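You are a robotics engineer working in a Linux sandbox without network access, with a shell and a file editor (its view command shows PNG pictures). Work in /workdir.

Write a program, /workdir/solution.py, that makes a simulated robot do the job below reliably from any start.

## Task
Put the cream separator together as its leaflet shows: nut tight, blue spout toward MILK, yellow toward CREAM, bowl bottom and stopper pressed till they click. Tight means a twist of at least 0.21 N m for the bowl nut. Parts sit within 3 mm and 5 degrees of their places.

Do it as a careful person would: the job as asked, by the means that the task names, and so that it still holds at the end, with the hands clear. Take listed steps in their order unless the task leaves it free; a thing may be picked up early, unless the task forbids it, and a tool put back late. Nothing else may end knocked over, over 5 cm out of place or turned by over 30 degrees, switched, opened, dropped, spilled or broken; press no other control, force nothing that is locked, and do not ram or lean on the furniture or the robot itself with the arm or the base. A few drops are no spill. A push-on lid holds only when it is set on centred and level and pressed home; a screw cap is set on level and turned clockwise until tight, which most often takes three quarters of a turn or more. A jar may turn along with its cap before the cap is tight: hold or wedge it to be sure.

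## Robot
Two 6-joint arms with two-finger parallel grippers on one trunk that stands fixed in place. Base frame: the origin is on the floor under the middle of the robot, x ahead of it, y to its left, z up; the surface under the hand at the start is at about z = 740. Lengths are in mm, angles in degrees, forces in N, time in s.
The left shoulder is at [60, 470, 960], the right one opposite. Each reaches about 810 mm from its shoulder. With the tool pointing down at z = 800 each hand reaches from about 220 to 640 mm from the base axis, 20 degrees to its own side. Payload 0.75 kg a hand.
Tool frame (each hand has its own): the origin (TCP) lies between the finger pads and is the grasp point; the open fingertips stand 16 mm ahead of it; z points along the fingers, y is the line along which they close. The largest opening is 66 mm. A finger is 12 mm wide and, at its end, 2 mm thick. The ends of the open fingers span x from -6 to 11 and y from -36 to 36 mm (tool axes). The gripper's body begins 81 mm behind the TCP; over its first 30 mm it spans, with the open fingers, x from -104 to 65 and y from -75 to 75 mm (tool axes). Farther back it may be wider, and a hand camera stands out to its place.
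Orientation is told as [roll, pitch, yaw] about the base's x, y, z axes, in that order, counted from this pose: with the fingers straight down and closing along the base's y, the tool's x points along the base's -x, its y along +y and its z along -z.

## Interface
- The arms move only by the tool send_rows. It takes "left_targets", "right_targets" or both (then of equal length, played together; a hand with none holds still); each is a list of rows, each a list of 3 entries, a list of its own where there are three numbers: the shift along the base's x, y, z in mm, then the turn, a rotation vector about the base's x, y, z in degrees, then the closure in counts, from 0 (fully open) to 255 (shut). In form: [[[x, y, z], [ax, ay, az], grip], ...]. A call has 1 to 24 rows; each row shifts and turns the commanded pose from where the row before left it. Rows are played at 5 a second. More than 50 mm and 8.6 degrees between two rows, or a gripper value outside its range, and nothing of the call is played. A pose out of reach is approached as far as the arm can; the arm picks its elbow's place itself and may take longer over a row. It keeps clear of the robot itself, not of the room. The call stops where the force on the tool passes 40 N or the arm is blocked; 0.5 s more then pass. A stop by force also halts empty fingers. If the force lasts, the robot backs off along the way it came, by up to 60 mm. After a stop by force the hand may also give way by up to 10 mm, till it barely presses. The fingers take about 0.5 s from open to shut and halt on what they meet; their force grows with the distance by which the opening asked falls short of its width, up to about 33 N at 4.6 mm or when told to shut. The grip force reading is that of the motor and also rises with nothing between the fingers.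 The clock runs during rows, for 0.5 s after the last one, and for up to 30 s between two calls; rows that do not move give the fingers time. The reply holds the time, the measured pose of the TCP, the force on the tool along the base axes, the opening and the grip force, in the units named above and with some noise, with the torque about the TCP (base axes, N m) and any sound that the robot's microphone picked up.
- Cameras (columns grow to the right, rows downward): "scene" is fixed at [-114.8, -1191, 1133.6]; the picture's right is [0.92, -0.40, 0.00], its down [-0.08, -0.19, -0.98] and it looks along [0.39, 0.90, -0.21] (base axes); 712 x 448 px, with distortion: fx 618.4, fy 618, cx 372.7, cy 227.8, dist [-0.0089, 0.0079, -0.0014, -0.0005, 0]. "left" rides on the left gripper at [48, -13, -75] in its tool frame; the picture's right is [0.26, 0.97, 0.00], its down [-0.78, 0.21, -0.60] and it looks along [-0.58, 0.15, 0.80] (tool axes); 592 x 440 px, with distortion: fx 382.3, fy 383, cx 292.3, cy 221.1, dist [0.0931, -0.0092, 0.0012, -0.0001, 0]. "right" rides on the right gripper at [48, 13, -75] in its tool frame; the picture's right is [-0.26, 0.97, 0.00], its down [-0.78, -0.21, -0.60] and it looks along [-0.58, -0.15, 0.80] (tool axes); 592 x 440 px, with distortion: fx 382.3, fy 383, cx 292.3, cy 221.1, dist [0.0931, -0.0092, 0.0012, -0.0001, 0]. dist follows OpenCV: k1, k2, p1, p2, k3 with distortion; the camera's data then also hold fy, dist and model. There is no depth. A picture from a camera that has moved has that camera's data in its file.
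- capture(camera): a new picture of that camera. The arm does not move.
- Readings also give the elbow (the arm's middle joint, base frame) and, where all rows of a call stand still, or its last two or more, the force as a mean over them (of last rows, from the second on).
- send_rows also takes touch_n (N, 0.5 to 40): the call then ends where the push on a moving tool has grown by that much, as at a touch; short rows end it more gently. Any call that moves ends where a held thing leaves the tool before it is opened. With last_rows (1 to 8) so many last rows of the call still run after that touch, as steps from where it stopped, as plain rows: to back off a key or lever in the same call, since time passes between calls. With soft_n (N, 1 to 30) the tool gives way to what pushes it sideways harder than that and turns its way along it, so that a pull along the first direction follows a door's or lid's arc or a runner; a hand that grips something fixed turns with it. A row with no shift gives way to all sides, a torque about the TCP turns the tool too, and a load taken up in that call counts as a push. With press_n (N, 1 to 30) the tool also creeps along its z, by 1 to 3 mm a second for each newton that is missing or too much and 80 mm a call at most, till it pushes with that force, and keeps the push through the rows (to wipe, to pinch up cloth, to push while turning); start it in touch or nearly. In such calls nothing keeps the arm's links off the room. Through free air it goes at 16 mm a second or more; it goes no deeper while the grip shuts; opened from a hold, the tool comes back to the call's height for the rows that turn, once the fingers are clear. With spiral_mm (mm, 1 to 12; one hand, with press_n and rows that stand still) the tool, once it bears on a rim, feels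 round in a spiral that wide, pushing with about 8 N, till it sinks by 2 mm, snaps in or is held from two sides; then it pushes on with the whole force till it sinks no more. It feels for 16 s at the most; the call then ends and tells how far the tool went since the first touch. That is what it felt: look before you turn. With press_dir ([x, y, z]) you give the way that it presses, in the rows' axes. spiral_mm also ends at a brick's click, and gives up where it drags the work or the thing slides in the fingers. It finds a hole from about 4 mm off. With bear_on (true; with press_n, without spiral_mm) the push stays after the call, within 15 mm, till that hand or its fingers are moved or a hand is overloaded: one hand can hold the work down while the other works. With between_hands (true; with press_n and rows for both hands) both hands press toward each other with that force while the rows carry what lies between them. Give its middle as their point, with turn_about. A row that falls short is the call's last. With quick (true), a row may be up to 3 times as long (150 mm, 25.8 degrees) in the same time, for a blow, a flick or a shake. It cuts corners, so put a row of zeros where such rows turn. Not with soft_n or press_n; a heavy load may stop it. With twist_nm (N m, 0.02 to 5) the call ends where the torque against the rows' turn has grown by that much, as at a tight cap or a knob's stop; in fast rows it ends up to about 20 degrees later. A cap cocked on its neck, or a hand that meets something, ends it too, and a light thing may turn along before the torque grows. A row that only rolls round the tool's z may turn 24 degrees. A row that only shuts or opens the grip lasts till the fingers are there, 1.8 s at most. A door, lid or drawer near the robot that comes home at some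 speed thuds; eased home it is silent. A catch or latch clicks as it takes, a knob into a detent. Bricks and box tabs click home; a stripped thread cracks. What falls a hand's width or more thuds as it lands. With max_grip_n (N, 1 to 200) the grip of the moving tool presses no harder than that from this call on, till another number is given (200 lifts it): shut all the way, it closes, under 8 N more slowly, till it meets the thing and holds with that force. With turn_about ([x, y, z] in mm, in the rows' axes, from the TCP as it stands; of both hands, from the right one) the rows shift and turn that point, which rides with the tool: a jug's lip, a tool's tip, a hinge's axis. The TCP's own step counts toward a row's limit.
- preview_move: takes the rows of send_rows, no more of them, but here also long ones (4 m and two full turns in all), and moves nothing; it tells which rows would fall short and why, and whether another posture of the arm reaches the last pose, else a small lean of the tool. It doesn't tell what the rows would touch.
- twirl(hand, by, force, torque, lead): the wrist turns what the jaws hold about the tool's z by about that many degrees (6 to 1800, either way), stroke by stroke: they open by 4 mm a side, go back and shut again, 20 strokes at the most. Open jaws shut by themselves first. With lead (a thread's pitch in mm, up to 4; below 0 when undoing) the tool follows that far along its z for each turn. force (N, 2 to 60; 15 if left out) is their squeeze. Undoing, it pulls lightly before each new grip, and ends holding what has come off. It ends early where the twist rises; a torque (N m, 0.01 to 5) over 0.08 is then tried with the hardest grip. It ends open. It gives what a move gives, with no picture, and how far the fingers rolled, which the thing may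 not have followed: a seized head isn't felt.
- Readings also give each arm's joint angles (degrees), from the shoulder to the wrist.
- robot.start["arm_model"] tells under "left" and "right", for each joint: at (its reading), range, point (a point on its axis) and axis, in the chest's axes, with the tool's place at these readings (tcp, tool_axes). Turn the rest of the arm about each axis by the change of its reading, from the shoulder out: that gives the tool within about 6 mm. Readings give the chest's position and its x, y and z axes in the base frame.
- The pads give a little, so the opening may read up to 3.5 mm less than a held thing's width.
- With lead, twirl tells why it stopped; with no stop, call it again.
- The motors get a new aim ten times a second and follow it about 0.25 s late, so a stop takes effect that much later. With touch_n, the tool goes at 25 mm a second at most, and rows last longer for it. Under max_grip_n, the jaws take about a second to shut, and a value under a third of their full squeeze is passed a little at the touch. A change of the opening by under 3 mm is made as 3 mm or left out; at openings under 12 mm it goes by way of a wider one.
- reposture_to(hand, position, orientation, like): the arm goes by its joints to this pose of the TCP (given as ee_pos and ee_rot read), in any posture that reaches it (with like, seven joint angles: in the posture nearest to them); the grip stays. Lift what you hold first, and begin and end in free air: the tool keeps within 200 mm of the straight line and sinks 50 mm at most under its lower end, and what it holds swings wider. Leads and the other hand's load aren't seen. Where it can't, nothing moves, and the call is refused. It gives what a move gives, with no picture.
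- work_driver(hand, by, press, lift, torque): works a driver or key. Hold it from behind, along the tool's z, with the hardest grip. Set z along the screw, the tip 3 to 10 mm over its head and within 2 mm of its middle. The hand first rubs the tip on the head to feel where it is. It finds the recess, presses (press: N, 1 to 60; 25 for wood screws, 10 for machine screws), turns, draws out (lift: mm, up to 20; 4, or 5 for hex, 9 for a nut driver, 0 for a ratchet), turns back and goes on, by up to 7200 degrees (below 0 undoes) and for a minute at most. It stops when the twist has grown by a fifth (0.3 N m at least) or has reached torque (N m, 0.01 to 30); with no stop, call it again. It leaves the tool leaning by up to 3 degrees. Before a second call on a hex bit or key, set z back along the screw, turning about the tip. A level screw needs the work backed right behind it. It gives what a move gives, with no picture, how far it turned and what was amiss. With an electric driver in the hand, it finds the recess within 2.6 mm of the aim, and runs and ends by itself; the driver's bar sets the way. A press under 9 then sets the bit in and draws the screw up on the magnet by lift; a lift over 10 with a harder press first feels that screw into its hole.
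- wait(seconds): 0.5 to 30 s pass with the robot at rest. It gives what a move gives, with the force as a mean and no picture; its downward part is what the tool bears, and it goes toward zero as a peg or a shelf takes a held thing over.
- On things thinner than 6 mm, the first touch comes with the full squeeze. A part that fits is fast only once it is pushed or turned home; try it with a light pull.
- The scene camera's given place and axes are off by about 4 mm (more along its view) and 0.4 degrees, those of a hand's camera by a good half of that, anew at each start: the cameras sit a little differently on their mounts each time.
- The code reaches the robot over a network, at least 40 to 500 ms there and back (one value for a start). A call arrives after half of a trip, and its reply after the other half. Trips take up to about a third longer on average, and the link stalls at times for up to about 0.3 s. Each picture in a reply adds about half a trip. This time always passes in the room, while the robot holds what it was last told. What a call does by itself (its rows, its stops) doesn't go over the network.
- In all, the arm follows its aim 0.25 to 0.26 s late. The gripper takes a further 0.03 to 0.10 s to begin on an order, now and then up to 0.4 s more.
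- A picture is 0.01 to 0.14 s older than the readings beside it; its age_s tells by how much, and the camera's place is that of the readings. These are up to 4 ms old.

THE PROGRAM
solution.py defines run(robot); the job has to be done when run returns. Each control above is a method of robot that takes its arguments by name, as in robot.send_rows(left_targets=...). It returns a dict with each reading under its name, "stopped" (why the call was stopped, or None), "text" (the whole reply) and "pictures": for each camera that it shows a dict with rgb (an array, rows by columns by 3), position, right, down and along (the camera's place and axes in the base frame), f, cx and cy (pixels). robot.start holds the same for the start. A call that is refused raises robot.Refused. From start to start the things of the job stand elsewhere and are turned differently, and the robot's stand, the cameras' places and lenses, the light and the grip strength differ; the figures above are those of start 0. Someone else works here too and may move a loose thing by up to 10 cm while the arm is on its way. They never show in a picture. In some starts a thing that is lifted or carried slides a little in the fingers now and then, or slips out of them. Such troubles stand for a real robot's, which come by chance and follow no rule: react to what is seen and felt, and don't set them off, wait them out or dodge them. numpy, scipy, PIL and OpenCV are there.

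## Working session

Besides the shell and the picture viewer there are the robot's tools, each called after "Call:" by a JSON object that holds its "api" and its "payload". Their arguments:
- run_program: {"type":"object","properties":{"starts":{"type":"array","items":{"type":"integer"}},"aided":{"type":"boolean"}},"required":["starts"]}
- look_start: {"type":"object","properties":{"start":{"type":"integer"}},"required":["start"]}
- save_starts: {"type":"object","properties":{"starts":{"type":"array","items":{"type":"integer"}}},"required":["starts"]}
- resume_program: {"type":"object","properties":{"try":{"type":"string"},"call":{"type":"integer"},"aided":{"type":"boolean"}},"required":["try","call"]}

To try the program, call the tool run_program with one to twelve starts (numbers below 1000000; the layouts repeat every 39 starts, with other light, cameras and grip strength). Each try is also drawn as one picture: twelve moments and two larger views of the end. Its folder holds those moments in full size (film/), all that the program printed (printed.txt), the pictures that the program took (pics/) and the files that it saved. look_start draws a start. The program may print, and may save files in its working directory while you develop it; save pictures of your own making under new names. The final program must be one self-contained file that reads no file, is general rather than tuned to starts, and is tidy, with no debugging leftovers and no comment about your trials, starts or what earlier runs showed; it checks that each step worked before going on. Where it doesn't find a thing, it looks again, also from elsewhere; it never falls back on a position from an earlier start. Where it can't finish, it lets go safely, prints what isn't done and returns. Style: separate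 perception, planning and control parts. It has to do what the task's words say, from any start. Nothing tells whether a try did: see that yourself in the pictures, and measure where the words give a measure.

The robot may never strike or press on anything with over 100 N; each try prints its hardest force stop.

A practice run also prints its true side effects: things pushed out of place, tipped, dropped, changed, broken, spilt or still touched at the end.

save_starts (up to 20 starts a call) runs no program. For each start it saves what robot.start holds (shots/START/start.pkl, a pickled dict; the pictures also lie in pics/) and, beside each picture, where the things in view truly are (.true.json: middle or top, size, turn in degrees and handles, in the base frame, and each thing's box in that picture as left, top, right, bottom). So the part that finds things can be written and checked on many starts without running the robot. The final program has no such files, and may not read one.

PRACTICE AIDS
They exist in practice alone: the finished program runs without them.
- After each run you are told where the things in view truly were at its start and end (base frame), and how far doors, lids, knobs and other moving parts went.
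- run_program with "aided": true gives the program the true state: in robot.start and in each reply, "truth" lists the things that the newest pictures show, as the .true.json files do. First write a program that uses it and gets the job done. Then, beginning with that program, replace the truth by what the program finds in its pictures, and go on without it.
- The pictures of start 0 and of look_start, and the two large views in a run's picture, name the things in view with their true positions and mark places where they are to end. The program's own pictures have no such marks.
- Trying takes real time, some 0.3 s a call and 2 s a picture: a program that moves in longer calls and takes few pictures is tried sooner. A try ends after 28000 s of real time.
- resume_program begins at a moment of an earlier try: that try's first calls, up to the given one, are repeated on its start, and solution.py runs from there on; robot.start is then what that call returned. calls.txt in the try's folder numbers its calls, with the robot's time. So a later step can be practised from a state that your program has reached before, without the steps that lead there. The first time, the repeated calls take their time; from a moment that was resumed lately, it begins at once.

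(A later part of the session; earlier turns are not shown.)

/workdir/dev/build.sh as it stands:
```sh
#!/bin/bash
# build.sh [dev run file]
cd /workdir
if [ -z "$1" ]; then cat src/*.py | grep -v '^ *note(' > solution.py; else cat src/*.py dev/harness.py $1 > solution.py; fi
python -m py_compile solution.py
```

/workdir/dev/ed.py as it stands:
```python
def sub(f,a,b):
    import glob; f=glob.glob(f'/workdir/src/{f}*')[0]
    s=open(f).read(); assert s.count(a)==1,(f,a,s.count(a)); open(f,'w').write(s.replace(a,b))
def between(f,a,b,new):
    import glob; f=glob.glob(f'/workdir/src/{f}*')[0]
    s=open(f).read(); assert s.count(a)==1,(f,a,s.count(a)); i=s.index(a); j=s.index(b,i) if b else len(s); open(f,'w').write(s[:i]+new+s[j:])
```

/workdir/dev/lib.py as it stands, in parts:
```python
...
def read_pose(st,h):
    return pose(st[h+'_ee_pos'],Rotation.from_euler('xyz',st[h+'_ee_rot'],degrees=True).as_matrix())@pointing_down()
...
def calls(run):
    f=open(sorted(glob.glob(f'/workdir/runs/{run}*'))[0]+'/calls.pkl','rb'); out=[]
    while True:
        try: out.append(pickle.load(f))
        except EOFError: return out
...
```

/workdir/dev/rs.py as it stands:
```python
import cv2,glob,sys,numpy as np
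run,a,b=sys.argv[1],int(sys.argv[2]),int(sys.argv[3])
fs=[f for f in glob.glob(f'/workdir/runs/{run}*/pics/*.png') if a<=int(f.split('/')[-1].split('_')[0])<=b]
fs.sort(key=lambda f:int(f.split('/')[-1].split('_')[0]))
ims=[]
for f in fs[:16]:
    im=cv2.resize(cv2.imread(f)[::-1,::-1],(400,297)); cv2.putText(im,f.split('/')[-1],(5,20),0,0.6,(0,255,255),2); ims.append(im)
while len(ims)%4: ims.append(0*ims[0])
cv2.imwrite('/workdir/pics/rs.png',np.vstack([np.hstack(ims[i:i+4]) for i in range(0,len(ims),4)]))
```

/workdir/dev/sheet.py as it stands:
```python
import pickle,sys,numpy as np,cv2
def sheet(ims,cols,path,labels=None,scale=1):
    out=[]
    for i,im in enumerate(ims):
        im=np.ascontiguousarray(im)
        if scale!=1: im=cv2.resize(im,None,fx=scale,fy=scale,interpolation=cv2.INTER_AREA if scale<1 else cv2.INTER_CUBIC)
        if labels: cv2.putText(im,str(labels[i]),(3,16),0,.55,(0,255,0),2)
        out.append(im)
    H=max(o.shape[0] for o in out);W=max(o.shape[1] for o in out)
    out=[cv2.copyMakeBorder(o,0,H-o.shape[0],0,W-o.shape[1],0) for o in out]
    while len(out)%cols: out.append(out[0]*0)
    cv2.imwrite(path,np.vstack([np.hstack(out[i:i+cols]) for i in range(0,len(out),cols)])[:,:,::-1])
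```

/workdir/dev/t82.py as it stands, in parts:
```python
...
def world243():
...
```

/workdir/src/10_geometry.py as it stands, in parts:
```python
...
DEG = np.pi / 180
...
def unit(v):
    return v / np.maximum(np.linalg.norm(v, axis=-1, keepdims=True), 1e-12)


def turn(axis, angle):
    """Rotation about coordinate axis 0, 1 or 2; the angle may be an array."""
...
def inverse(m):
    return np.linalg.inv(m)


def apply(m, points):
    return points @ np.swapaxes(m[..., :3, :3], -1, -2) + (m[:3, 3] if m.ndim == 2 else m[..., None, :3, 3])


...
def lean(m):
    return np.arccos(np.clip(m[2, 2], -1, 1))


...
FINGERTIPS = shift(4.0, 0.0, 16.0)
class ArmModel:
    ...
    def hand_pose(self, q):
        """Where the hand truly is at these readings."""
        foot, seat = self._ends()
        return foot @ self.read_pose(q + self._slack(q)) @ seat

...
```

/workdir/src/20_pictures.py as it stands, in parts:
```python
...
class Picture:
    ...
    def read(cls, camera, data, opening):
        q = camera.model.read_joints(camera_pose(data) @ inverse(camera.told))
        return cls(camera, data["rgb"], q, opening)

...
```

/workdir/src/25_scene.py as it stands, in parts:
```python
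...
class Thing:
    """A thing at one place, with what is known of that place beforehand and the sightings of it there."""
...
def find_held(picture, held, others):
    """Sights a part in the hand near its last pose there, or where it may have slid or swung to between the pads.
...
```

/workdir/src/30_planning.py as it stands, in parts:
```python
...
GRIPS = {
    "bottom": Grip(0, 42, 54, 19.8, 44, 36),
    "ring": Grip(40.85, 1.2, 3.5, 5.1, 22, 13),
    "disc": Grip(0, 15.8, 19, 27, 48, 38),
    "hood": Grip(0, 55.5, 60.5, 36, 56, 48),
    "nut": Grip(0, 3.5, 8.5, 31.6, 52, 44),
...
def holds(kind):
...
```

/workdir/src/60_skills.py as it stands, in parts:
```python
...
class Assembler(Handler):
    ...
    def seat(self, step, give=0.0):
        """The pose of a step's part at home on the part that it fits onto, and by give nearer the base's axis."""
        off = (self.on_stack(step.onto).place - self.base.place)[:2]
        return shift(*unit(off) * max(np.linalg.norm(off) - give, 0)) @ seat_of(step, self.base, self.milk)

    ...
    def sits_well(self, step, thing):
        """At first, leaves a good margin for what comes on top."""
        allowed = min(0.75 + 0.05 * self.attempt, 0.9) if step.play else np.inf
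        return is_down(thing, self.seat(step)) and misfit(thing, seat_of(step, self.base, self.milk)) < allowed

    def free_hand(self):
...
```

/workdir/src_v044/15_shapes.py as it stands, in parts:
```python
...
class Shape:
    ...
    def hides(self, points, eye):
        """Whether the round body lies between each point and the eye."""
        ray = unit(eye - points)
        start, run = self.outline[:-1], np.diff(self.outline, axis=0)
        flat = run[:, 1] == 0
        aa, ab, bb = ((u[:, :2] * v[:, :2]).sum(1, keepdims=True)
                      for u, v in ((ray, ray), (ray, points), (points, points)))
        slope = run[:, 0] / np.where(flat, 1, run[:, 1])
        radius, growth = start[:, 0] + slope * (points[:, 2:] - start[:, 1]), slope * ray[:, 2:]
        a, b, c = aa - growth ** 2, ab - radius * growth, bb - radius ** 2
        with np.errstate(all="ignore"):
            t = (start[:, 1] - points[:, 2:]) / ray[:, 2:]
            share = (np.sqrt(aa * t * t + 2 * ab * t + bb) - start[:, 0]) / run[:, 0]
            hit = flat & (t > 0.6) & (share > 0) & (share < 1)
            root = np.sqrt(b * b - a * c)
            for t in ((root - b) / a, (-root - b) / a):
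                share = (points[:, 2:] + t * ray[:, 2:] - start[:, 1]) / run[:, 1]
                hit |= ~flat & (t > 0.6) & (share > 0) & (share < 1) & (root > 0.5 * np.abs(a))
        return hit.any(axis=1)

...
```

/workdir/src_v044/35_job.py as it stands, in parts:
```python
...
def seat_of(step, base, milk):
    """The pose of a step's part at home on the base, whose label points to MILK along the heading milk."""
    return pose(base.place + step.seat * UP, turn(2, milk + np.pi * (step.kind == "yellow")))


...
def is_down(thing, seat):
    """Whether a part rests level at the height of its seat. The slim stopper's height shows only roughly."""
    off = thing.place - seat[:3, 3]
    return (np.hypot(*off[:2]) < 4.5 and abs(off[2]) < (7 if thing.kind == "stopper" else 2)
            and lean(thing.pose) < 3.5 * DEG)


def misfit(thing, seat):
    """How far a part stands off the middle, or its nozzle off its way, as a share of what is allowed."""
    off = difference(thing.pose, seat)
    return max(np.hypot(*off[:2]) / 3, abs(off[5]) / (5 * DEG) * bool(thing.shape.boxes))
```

```bash
cd /workdir; grep "held\|plan\|heard\|entry" runs/048_start243/notes.txt | cut -c1-200; for s in 222 223 224 225 226 227 228 229 230 231 232 233; do echo "== $s"; awk '/==== float $/,/==== milk/' runs/043_start$s/notes.txt | grep "plan\|entry\|] in \|misfit" | awk '/\] in /{last=$0; next} {if(last!="")print last; last=""; print}' | cut -c1-130; done
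```

```text
[6] plan direct=4.15 relay=2.36 side=right tilt=90.00
[17] held scores=[0.59 0.54] moved=[ 0.18  2.49  1.26  0.79 -0.18  0.07]
[20] held scores=[0.69 0.68] moved=[ 0.69 -1.31  0.15 -0.97 -0.25 -0.01]
[24] held scores=[0.69 0.68] moved=[ 0.05  0.09  0.01  0.1  -0.04 -0.  ]
[25] entry miss=[ 0.02 -0.36 -0.55  0.11 -0.03  0.07] f=[-0.5  0.8  1.1]
[44] reply heard=snap
== 222
[619] plan direct=2.81 relay=False side=right tilt=20.00
[637] entry miss=[-0.17 -0.03 -0.52  0.07  0.25 -0.12] f=[-3.8 -5.2 -1.7]
[641] in miss=[ 0.5  -0.08 -1.01  0.01 -0.18  0.1 ] f=[1.5 2.4 0.7]
[648] misfit share=0.89 off=[-2.33 -1.29  0.16  0.03 -0.07  0.  ]
[650] plan direct=2.67 relay=False side=right tilt=15.00
[678] entry miss=[ 0.78  1.31  2.09  0.31 -0.31 -0.01] f=[ 1.1  1.5 -0.5]
[681] in miss=[ 0.7  -0.29 -1.26 -0.12  0.05 -0.27] f=[2.8 1.9 7.9]
[688] misfit share=0.87 off=[ 0.51 -2.56  0.25 -0.04  0.05 -0.  ]
[690] plan direct=1.19 relay=False side=left tilt=15.00
[712] entry miss=[-0.31  0.27  0.47 -0.24 -0.27 -0.05] f=[ 0.1 -0.4 -1.5]
[715] in miss=[-0.26  0.39 -1.75 -0.02  0.12  0.18] f=[ 5.4 -5.9  0.2]
[722] misfit share=0.27 off=[-0.75  0.28  0.11 -0.09 -0.08  0.  ]
== 223
[699] plan direct=0.19 relay=False side=right tilt=0.00
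[718] entry miss=[ 0.35  0.45  0.96  0.05 -0.16 -0.15] f=[ 2.2  2.5 -1.2]
[721] in miss=[ 0.54 -0.73 -0.75  0.05 -0.02 -0.12] f=[0.6 0.5 1.4]
[728] misfit share=0.72 off=[ 0.77 -2.03  0.35  0.07 -0.09 -0.  ]
== 224
[575] plan direct=0.18 relay=False side=right tilt=0.00
[597] entry miss=[ 0.36  0.91  0.83 -0.1  -0.02 -0.02] f=[3.6 3.  0. ]
[600] in miss=[ 1.21 -1.15 -0.86 -0.17 -0.09  0.03] f=[3.6 3.4 0.6]
[607] misfit share=0.75 off=[ 2.17 -0.56  0.06  0.08 -0.12 -0.  ]
== 225
[618] plan direct=0.10 relay=False side=right tilt=0.00
[636] entry miss=[-0.28  0.77 -0.06  0.15  0.17  0.04] f=[4.  5.1 0.7]
[639] in miss=[-0.26 -0.94 -1.94 -0.04 -0.05 -0.11] f=[-0.8 -1.5  6.1]
[646] misfit share=0.76 off=[-1.48 -1.75  0.37  0.07 -0.06  0.  ]
[649] misfit share=0.74 off=[-1.33 -1.78  0.36  0.06 -0.06  0.  ]
== 226
[740] plan direct=1.17 relay=False side=right tilt=10.00
[758] entry miss=[-0.92 -0.09 -0.53 -0.08  0.32 -0.01] f=[-0.6 -0.6 -2.4]
[761] in miss=[ 0.23  0.02  0.94  0.14 -0.17  0.03] f=[1.2 0.9 1.4]
[768] misfit share=0.14 off=[ 0.41  0.08  0.19  0.06 -0.06 -0.  ]
== 227
[678] plan direct=1.39 relay=False side=right tilt=10.00
[695] entry miss=[-0.56  0.09 -0.57  0.16  0.02 -0.17] f=[4.5 4.9 0.7]
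[699] in miss=[ 0.34  0.15 -1.56  0.1  -0.05 -0.16] f=[0.8 0.7 3.6]
[706] misfit share=0.53 off=[ 1.52 -0.5   0.17  0.05 -0.06 -0.  ]
== 228
[623] plan direct=0.03 relay=False side=right tilt=0.00
[640] entry miss=[ 0.38 -0.18 -0.54 -0.2   0.2   0.  ] f=[4.8 3.9 0.6]
[644] in miss=[ 0.13  0.31 -1.75  0.05  0.1   0.02] f=[0.5 0.4 0.9]
[651] misfit share=0.18 off=[ 0.2   0.5  -0.01  0.07 -0.14  0.  ]
== 229
[660] plan direct=0.00 relay=False side=right tilt=0.00
[679] entry miss=[-0.97  0.17  0.43 -0.07  0.14 -0.28] f=[ 0.8  0.5 -2.1]
[682] in miss=[-0.28  0.67 -1.57 -0.15  0.06  0.19] f=[5.3 4.3 0.7]
[689] misfit share=0.27 off=[-0.27  0.76  0.29  0.04 -0.11 -0.  ]
== 230
[590] plan direct=0.55 relay=False side=right tilt=5.00
[608] entry miss=[ 0.77  0.34  0.77  0.08 -0.06  0.08] f=[-0.4  0.5 -0.9]
[611] in miss=[0.78 0.55 1.05 0.15 0.   0.04] f=[0.8 0.1 1.1]
[618] misfit share=0.27 off=[-0.81 -0.02  0.1   0.04 -0.08  0.  ]
== 231
[681] plan direct=0.00 relay=False side=right tilt=0.00
[698] entry miss=[-0.07  0.37  0.82 -0.23 -0.24 -0.26] f=[-2.6 -3.5 -1.4]
[701] in miss=[-0.19 -0.44 -0.22  0.01 -0.03 -0.15] f=[0.2 0.7 0.9]
[708] misfit share=0.92 off=[-2.72  0.46  0.3   0.07 -0.09 -0.  ]
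[710] plan direct=0.35 relay=False side=right tilt=5.00
[734] entry miss=[ 0.16 -0.49 -0.49 -0.05 -0.13 -0.01] f=[-3.  -2.4 -0.5]
[737] in miss=[ 0.58  0.16  0.59  0.03 -0.04  0.27] f=[-0.6  1.1  0.5]
[744] misfit share=1.17 off=[-3.43  0.73  0.44  0.08 -0.08 -0.  ]
[746] plan direct=0.40 relay=False side=right tilt=5.00
[765] entry miss=[-0.66  0.46 -0.1   0.01  0.13  0.36] f=[-2.6 -2.3 -1.3]
[769] in miss=[ 0.52  0.03  1.6  -0.13 -0.   -0.14] f=[2.  1.  0.7]
[776] misfit share=0.50 off=[-1.24  0.84  0.28  0.   -0.07  0.  ]
== 232
[580] plan direct=0.00 relay=False side=right tilt=0.00
[597] entry miss=[-0.13  0.77 -0.96 -0.05  0.17  0.05] f=[5.8 4.2 1. ]
[601] in miss=[-0.4  -0.23 -0.8   0.14 -0.07  0.04] f=[ 0.5 -0.8  0.9]
[608] misfit share=0.45 off=[-0.85 -1.05  0.35  0.07 -0.11 -0.  ]
== 233
[588] plan direct=1.75 relay=False side=right tilt=15.00
[611] entry miss=[ 0.3  -0.68  0.5   0.22 -0.01 -0.15] f=[ 0.2  0.6 -0.1]
[614] in miss=[ 0.31  0.98 -2.    0.02 -0.21  0.08] f=[1.5 1.4 6.1]
[621] misfit share=0.89 off=[ 1.45  2.24  0.06  0.06 -0.09 -0.  ]
[623] plan direct=1.23 relay=False side=right tilt=10.00
[642] entry miss=[-0.69  0.49  1.05  0.13  0.04  0.13] f=[-3.1 -4.1 -1.3]
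[643] in miss=[0.34 0.01 2.55 0.12 0.04 0.15] f=[3.1 3.9 1.1]
[646] entry miss=[ 0.55  0.12  0.38 -0.18 -0.01  0.09] f=[4.2 4.5 1. ]
[650] in miss=[-0.08  0.09  1.79  0.03 -0.08  0.1 ] f=[0.7 0.3 0.6]
[657] misfit share=0.34 off=[ 0.63  0.81  0.24  0.06 -0.04 -0.  ]
```

```bash
cd /workdir/dev; export OMP_NUM_THREADS=1; cat > t85.py <<'EOF'
from lib import *
import re,collections
vec=lambda s:np.array(s.split(),float)
rows=collections.defaultdict(list)
for d in sorted(glob.glob('/workdir/runs/03[67]_*')+glob.glob('/workdir/runs/043_*')):
    run=d.split('/')[-1]
    C={n:(c,x,{a:b for a,b in k.items() if a not in('pic','state')}) for n,c,x,k in calls(run)}
    step=last=seated=None
    for l in open(d+'/notes.txt'):
        if '====' in l: step=l.split('==== ')[1].strip(); last=None
        if m:=re.match(r'\[(\d+)\] in miss=\[(.*?)\]',l): last=(int(m[1]),vec(m[2]))
        if m:=re.match(r'\[(\d+)\] seated off=\[(.*?)\]',l): seated=vec(m[2])
        if (m:=re.match(r'\[(\d+)\] misfit share=\S+ off=\[(.*?)\]',l)) and last:
            off=vec(m[2]); parent=(off-seated)[:2]; aim=unit(parent)*max(np.linalg.norm(parent)-1.2,0)
            n=last[0]; side='right' if 'right_targets' in C[n][1] else 'left'
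            H=[read_pose(C[k][2],side) for k in range(n,n+5) if C[k][0]=='send_rows']
            if len(H)<5: continue
            y=unit(H[0][:2,1]); R=np.array([[y[1],-y[0]],y])
            err=R@(off[:2]-aim-last[1][:2])
            mv=[R@(apply(h,FINGERTIPS[:3,3])-apply(H[0],FINGERTIPS[:3,3]))[:2] for h in H[1:]]
            rows[step].append((run,n,err,mv,last[1][2],lean(H[0]@turn(0,np.pi))/DEG,off[:2],seated[:2])); last=None
pickle.dump(dict(rows),open('/tmp/rel.pkl','wb'))
for k,v in rows.items():
    E=np.array([x[2] for x in v]); print(k,len(v),'err mean',E.mean(0),'sd',E.std(0),'final',np.percentile([np.hypot(*x[6]) for x in v],[50,80,95]),'vs parent',np.percentile([np.hypot(*x[7]) for x in v],[50,80,95,100]))
    for j in range(4):
        M=np.array([x[3][j] for x in v]); print('    move',j,M.mean(0),M.std(0),'corr',[round(np.corrcoef(M[:,a],E[:,a])[0,1],2) for a in (0,1)],'resid',(E-M).std(0))
for x in rows['float']: print(x[0],x[1],x[2],np.concatenate(x[3]).round(1),round(x[4],1),round(x[5]))
EOF
python t85.py 2>&1 | cut -c1-170 | head -100
```

```text
blue spout 35 err mean [-0.28  0.51] sd [0.69 1.19] final [0.68 0.9  1.07] vs parent [0.68 0.89 1.07 1.56]
    move 0 [0.12 0.06] [0.25 0.36] corr [np.float64(0.16), np.float64(-0.02)] resid [0.7  1.26]
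    move 1 [ 0.05 -0.1 ] [0.59 0.83] corr [np.float64(-0.11), np.float64(-0.46)] resid [0.95 1.73]
    move 2 [0.27 0.24] [0.78 0.84] corr [np.float64(-0.24), np.float64(-0.19)] resid [1.16 1.58]
    move 3 [0.44 0.5 ] [1.   0.78] corr [np.float64(-0.28), np.float64(0.01)] resid [1.37 1.41]
yellow spout 32 err mean [-0.24  0.01] sd [0.57 0.47] final [1.1  1.7  2.15] vs parent [1.25 1.93 2.31 2.46]
    move 0 [-0.09 -0.12] [0.3  0.31] corr [np.float64(0.4), np.float64(0.74)] resid [0.53 0.32]
    move 1 [-0.08 -0.1 ] [0.37 0.43] corr [np.float64(0.52), np.float64(0.45)] resid [0.49 0.48]
    move 2 [-0.16  0.17] [0.77 0.62] corr [np.float64(0.45), np.float64(0.25)] resid [0.72 0.68]
    move 3 [-0.26  0.6 ] [0.92 0.84] corr [np.float64(0.41), np.float64(0.25)] resid [0.86 0.85]
float chamber 34 err mean [-0.14 -0.22] sd [0.8 0.8] final [1.36 2.09 2.53] vs parent [1.27 1.75 2.28 3.15]
    move 0 [-0.08 -0.04] [0.35 0.19] corr [np.float64(0.6), np.float64(0.11)] resid [0.66 0.8 ]
    move 1 [-0.06  0.03] [0.44 0.31] corr [np.float64(0.31), np.float64(0.09)] resid [0.79 0.83]
    move 2 [-0.53 -0.  ] [1.34 0.46] corr [np.float64(0.22), np.float64(0.06)] resid [1.41 0.9 ]
    move 3 [-0.76  0.01] [1.91 0.48] corr [np.float64(-0.08), np.float64(-0.15)] resid [2.13 1.  ]
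float 39 err mean [-0.26  0.12] sd [1.02 0.78] final [1.42 2.26 2.93] vs parent [1.27 1.83 2.55 4.01]
    move 0 [-0.11  0.1 ] [0.44 0.24] corr [np.float64(0.31), np.float64(0.18)] resid [0.98 0.77]
    move 1 [0.06 0.1 ] [0.44 0.32] corr [np.float64(0.2), np.float64(0.18)] resid [1.03 0.79]
    move 2 [-0.61  0.  ] [1.3  0.48] corr [np.float64(0.16), np.float64(0.25)] resid [1.52 0.8 ]
    move 3 [-1.14  0.12] [3.03 0.42] corr [np.float64(0.22), np.float64(0.05)] resid [2.98 0.87]
milk can 35 err mean [-0.2  -0.12] sd [0.78 0.74] final [1.47 2.03 2.6 ] vs parent [1.16 1.76 2.37 2.78]
    move 0 [-0.12  0.03] [0.33 0.15] corr [np.float64(0.16), np.float64(0.21)] resid [0.8  0.72]
    move 1 [0.13 0.02] [0.5 0.3] corr [np.float64(0.18), np.float64(0.18)] resid [0.85 0.74]
    move 2 [-0.54 -0.02] [1.47 0.39] corr [np.float64(0.11), np.float64(0.08)] resid [1.59 0.81]
    move 3 [-1.48 -0.01] [2.25 0.69] corr [np.float64(0.13), np.float64(0.27)] resid [2.28 0.86]
036_start164 918 [ 0.96 -0.79] [ 1.1  0.   0.6  0.8  1.9 -0.2 -4.2  0.2] 2.4 13
036_start164 950 [ 0.66 -1.38] [ 0.4 -0.   0.1  0.  -2.3 -0.1 -6.2  0.2] -0.1 12
036_start175 617 [ 0.75 -0.56] [-0.1  0.3 -0.   0.3  1.8 -0.5  7.6  0.8] 1.2 20
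036_start176 551 [0.17 0.22] [-0.   0.6  0.4  0.3  0.3  0.4  0.6  0.3] -1.2 2
036_start177 604 [ 2.13 -0.25] [-0.1 -0.   0.2  0.3 -0.1  0.3  1.1 -0. ] 0.4 2
036_start177 634 [1.59 0.3 ] [-0.1  0.3 -0.1 -0.1 -0.2 -0.1 -0.1  0.4] 1.6 2
036_start179 602 [-0.15 -0.29] [-0.5 -0.3 -0.7  0.  -2.1  0.2 -2.3  0.4] 1.8 4
036_start180 766 [-0.69 -0.99] [ 0.1 -0.1 -0.2 -0.  -3.3 -0.7 -6.4  0.1] -1.3 21
036_start182 768 [-0.58  0.66] [ 0.   0.   0.1  0.1 -0.1 -0.1  1.2 -0.1] -1.1 4
036_start183 688 [-0.48 -0.29] [ 0.4  0.4  0.2  0.3 -2.5  0.7 -4.4  0.6] 0.2 19
036_start185 603 [-0.68 -0.66] [-0.  -0.3 -0.  -0.6  0.4 -0.   1.1 -0.5] -0.9 3
036_start186 615 [ 0.11 -0.61] [ 0.2  0.5  0.1  0.4 -0.2  0.3  0.3  1. ] -1.0 2
036_start187 609 [-0.9  -0.42] [-0.1  0.4  0.1  0.4 -1.5  0.3 -2.4  0.1] -0.7 9
036_start191 655 [0.08 1.06] [-0.6 -0.2  0.  -0.2 -0.1 -0.1 -1.  -0.5] 1.5 3
037_start195 677 [-0.43  0.69] [ 0.4  0.   0.4  0.  -2.5  0.  -3.2  0.2] -0.3 12
037_start197 733 [-2.17  1.25] [-0.6  0.3 -0.2  0.5  0.2  0.5 -0.3  0.7] 0.3 3
037_start198 689 [-1.73 -0.09] [ 0.  -0.   0.  -0.  -0.8 -0.  -3.3  0.1] -1.3 10
037_start202 679 [-0.62  0.52] [-0.4  0.1 -0.7  0.1 -0.7  0.3 -0.4  0.2] 1.6 4
037_start204 625 [-0.87 -0.74] [-0.3  0.   0.1 -0.6 -1.2 -1.1 -6.1 -0.8] -1.0 17
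037_start205 616 [-0.67  0.82] [-1.1  0.1  0.2  0.3 -0.1  0.4 -0.3  0.1] 0.6 1
037_start206 698 [-0.68  1.52] [ 0.1  0.1  0.1  0.   0.7 -0.1  1.  -0.3] 0.5 4
037_start207 633 [0.36 0.05] [-0.1 -0.  -0.1  0.1 -0.2  0.   0.1  0.8] -1.2 6
043_start222 641 [-1.92  1.3 ] [-0.   0.2 -0.   0.2 -2.3  1.  -6.6  0.5] -1.0 19
043_start222 681 [1.71 0.45] [-0.1  0.  -0.1  0.   1.1 -1.5  5.1 -0.3] -1.3 13
043_start222 715 [-0.21  0.38] [-0.2  0.1  0.   0.1 -2.1  0.2 -5.2  0.7] -1.8 13
043_start223 721 [-0.78 -1.06] [-1.1 -0.  -0.8  0.3 -1.9  0.4 -1.3  0.5] -0.8 2
043_start224 600 [ 1.09 -0.28] [ 0.1  0.1  0.1  0.1 -1.   0.2  0.7 -0. ] -0.9 2
043_start225 639 [-0.91 -0.25] [ 0.5 -0.   0.4 -0.3 -0.3 -0.2  0.9 -0.4] -1.9 2
043_start226 761 [ 0.17 -0.08] [ 0.1 -0.3  1.1  0.5 -1.1  0.3 -2.2  0.3] 0.9 10
043_start227 699 [ 0.4  -1.23] [ 0.1 -0.1  0.9 -0.4  0.6 -0.5 -0.9 -0.1] -1.6 8
043_start228 644 [0.33 0.03] [-0.3  0.4 -0.3  0.8 -0.6  0.5 -0.2 -0.4] -1.8 7
043_start229 682 [0.   0.51] [ 0.5 -0.1  0.8 -0.3  1.9 -0.1  1.7 -0.1] -1.6 3
043_start230 611 [-1.13  0.55] [-0.3  0.4 -0.2 -0.  -0.7 -0.1 -1.  -0.2] 1.0 4
043_start231 701 [-1.37  1.24] [-0.4  0.3 -0.8  0.3 -0.9  0.2 -2.7  0.4] -0.2 4
043_start231 737 [-2.71  1.98] [-0.3 -0.   0.5  0.6  1.2  0.5  2.   0.5] 0.6 4
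043_start231 769 [-0.85  0.65] [-1.2  0.7 -0.5 -0.4 -0.  -0.1  0.9 -0.3] 1.6 4
043_start232 601 [-0.86 -0.37] [-0.2  0.  -0.5  0.  -1.5 -0.  -0.5  0.1] -0.8 1
043_start233 614 [0.6  0.42] [ 0.1  0.  -0.   0.  -3.  -1.  -5.7 -0.5] -2.0 12
043_start233 650 [0.02 0.31] [-0.1 -0.1  0.9 -0.1 -0.5  0.  -2.1  0. ] 1.8 8
```

```bash
cd /workdir; cat > /tmp/e.py <<'EOF'
exec(open('dev/ed.py').read())
sub('60','''        """At first, leaves a good margin for what comes on top."""
        allowed = min(0.75 + 0.05 * self.attempt, 0.9) if step.play else np.inf
        return is_down(thing, self.seat(step)) and misfit(thing, seat_of(step, self.base, self.milk)) < allowed
''','''        """At first, leaves a good margin for what comes on top. The float can also stray within its chamber."""
        allowed = min(0.75 + 0.05 * self.attempt, 0.9) if step.play else np.inf
        seats = [seat_of(step, self.base, self.milk)] + [self.seat(step)] * (step.kind == "float")
        return is_down(thing, self.seat(step)) and all(misfit(thing, seat) < allowed for seat in seats)
''')
EOF
python /tmp/e.py; cd dev; export OMP_NUM_THREADS=1; cat > t86.py <<'EOF'
from t82 import *
cams,pic,sc,base=world243()
P=[pic(n,17) for n in (873,876,880)]
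h=P[1].camera.model.hand_pose(P[1].q)
hold=min(holds('stopper'),key=lambda o:abs(o.hand[2,2]-h[2,2])+abs(o.hand[2,0]-h[2,0])+(o.grip is not GRIPS['stopper'])); ih=inverse(hold.hand)
for p in P:
    seen=find_held(p,Thing('stopper',p.camera.model.hand_pose(p.q)@ih,None),[t for t in sc.things if t.placed])
    if seen: ih=seen.in_hand
    print(seen and seen.support, ih[:3,3])
EOF
NOTE=1 python t86.py | grep -v "^inks"; ls ../runs/044_start237/pics | grep png | sort -n | tail -34 | tr '\n' ' '; python rs.py 044_start237 $(ls ../runs/044_start237/pics | grep png | sort -n | tail -28 | head -1 | cut -d_ -f1) 9999
```

```text
held hidden {}
None [78.   0.  -4.5]
held {'scores': array([0.59, 0.44]), 'moved': array([ 2.17, -1.7 , -3.6 , -0.01, -0.02,  0.  ])}
0.5927692357931529 [81.56 -1.06 -7.11]
held hidden {}
None [81.56 -1.06 -7.11]
717_right.png 728_right.png 730_right.png 733_right.png 740_right.png 742_right.png 744_right.png 758_right.png 761_right.png 764_right.png 770_right.png 772_right.png 774_right.png 788_right.png 790_right.png 792_right.png 794_right.png 796_right.png 799_right.png 805_right.png 808_right.png 810_right.png 815_right.png 822_right.png 833_right.png 836_left.png 839_left.png 846_left.png 849_left.png 854_left.png 870_left.png 885_right.png 888_left.png 891_right.png 
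```

View /workdir/pics/rs.png

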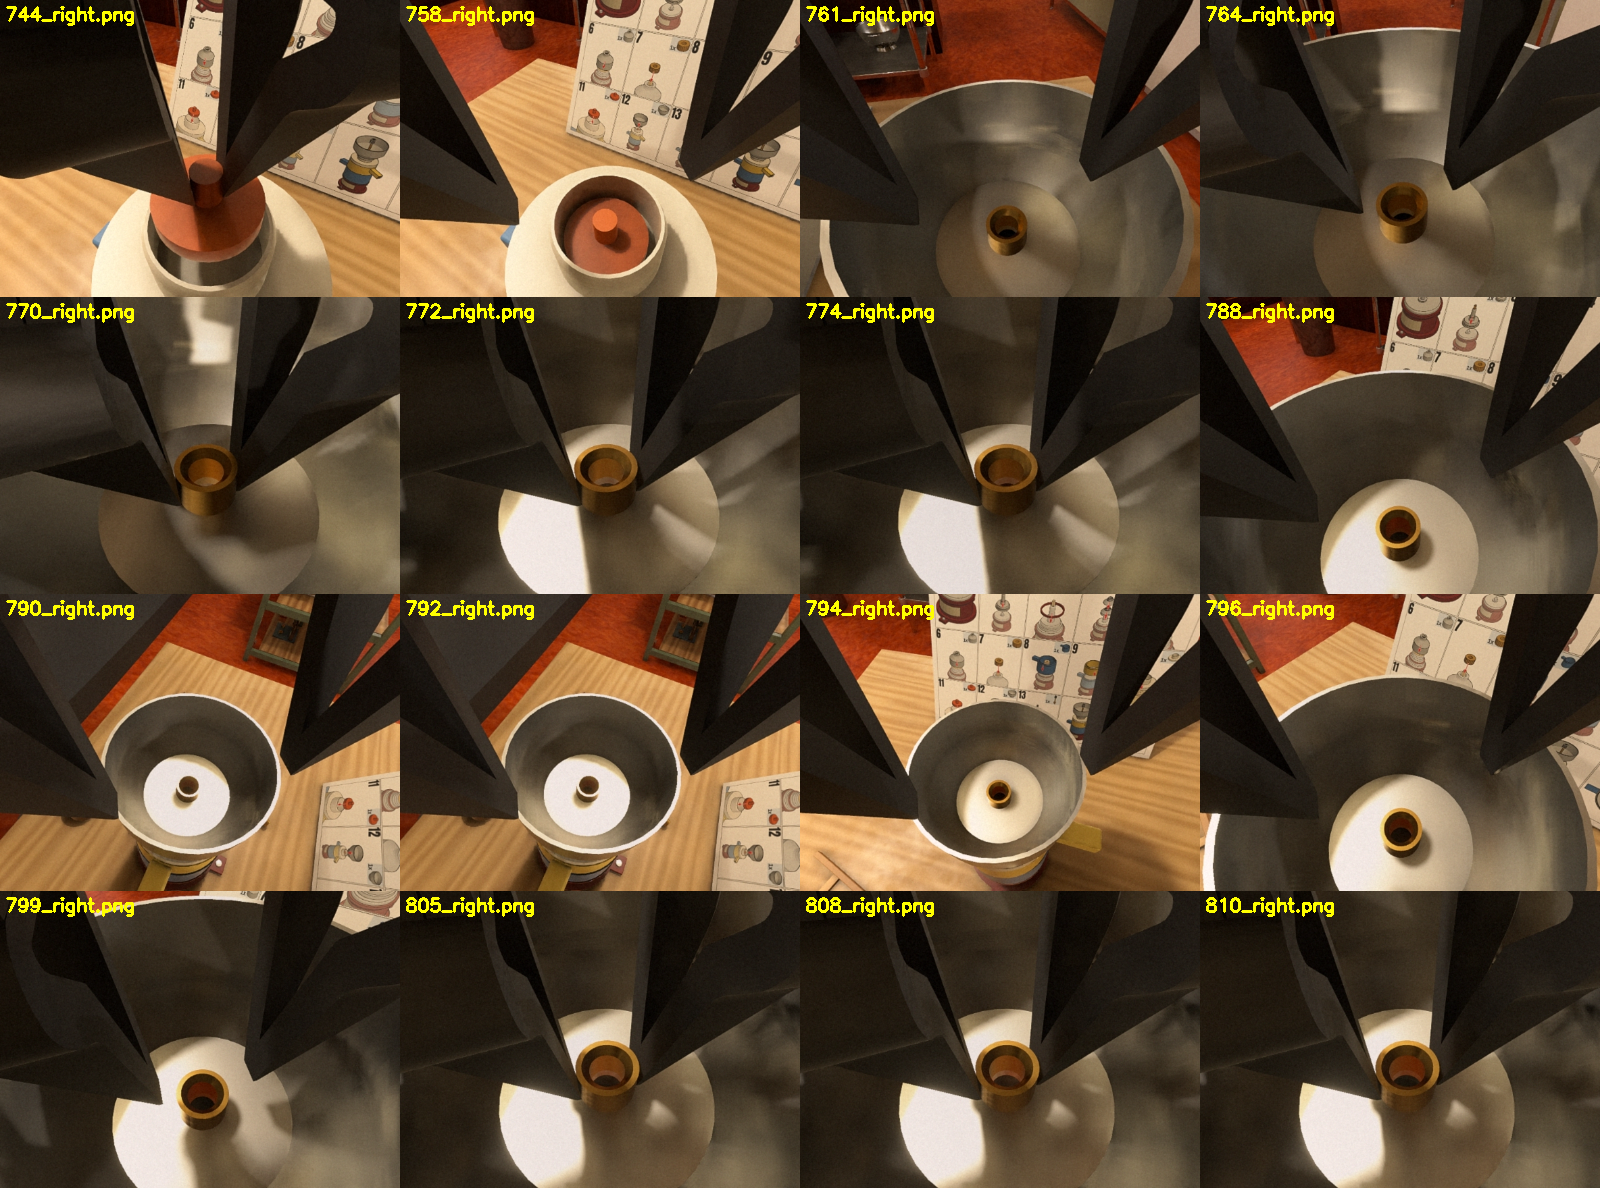

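```bash
cd /workdir; cat > /tmp/e.py <<'EOF'
exec(open('dev/ed.py').read())
sub('15','''        ray = unit(eye - points)
''','''        ray, far = unit(eye - points), np.linalg.norm(eye - points, axis=1, keepdims=True)
''')
sub('15','''            hit = flat & (t > 0.6) & (share > 0) & (share < 1)
''','''            hit = flat & (t > 0.6) & (t < far) & (share > 0) & (share < 1)
''')
sub('15','''                hit |= ~flat & (t > 0.6) & (share > 0) & (share < 1) & (root > 0.5 * np.abs(a))
''','''                hit |= ~flat & (t > 0.6) & (t < far) & (share > 0) & (share < 1) & (root > 0.5 * np.abs(a))
''')
EOF
python /tmp/e.py; grep -n "contour(np.zeros\|\.hides(" src/*.py; cd dev; export OMP_NUM_THREADS=1; NOTE=1 python t86.py | grep -v "^inks"
```

```text
src/15_shapes.py:86:        seen = ~self.hides(points, eye)
src/20_pictures.py:184:                seen[seen] = ~other.shape.hides(apply(local, points[seen]), apply(local, eye))
src/25_scene.py:106:    points, directions = LYING_STOPPER.contour(np.zeros(3), 4)
src/25_scene.py:171:    points, directions = LYING_STOPPER.contour(np.zeros(3), 4)
src/25_scene.py:348:        contour = Shape(edges=edges).contour(np.zeros(3), 8)
src/30_planning.py:498:                    hidden |= thing.shape.hides(apply(local, patch), apply(local, eye))
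held {'scores': array([0.6 , 0.54]), 'moved': array([ 0.82,  3.42,  3.52,  0.03, -0.01,  0.  ])}
0.6031613416568339 [81.52 -0.87 -7.91]
held {'scores': array([0.54, 0.6 ]), 'moved': array([-0.15,  0.58, -0.07,  0.01,  0.  ,  0.  ])}
0.595761732362636 [81.59 -1.03 -7.33]
held hidden {}
None [81.59 -1.03 -7.33]
```

```bash
cd /workdir; dev/build.sh; python dev/unused.py; awk 'length>120' solution.py; cp solution.py final_v049.py; dev/build.sh dev/full.py; rm -rf src_v049; cp -r src src_v049
```

```text
[]
```

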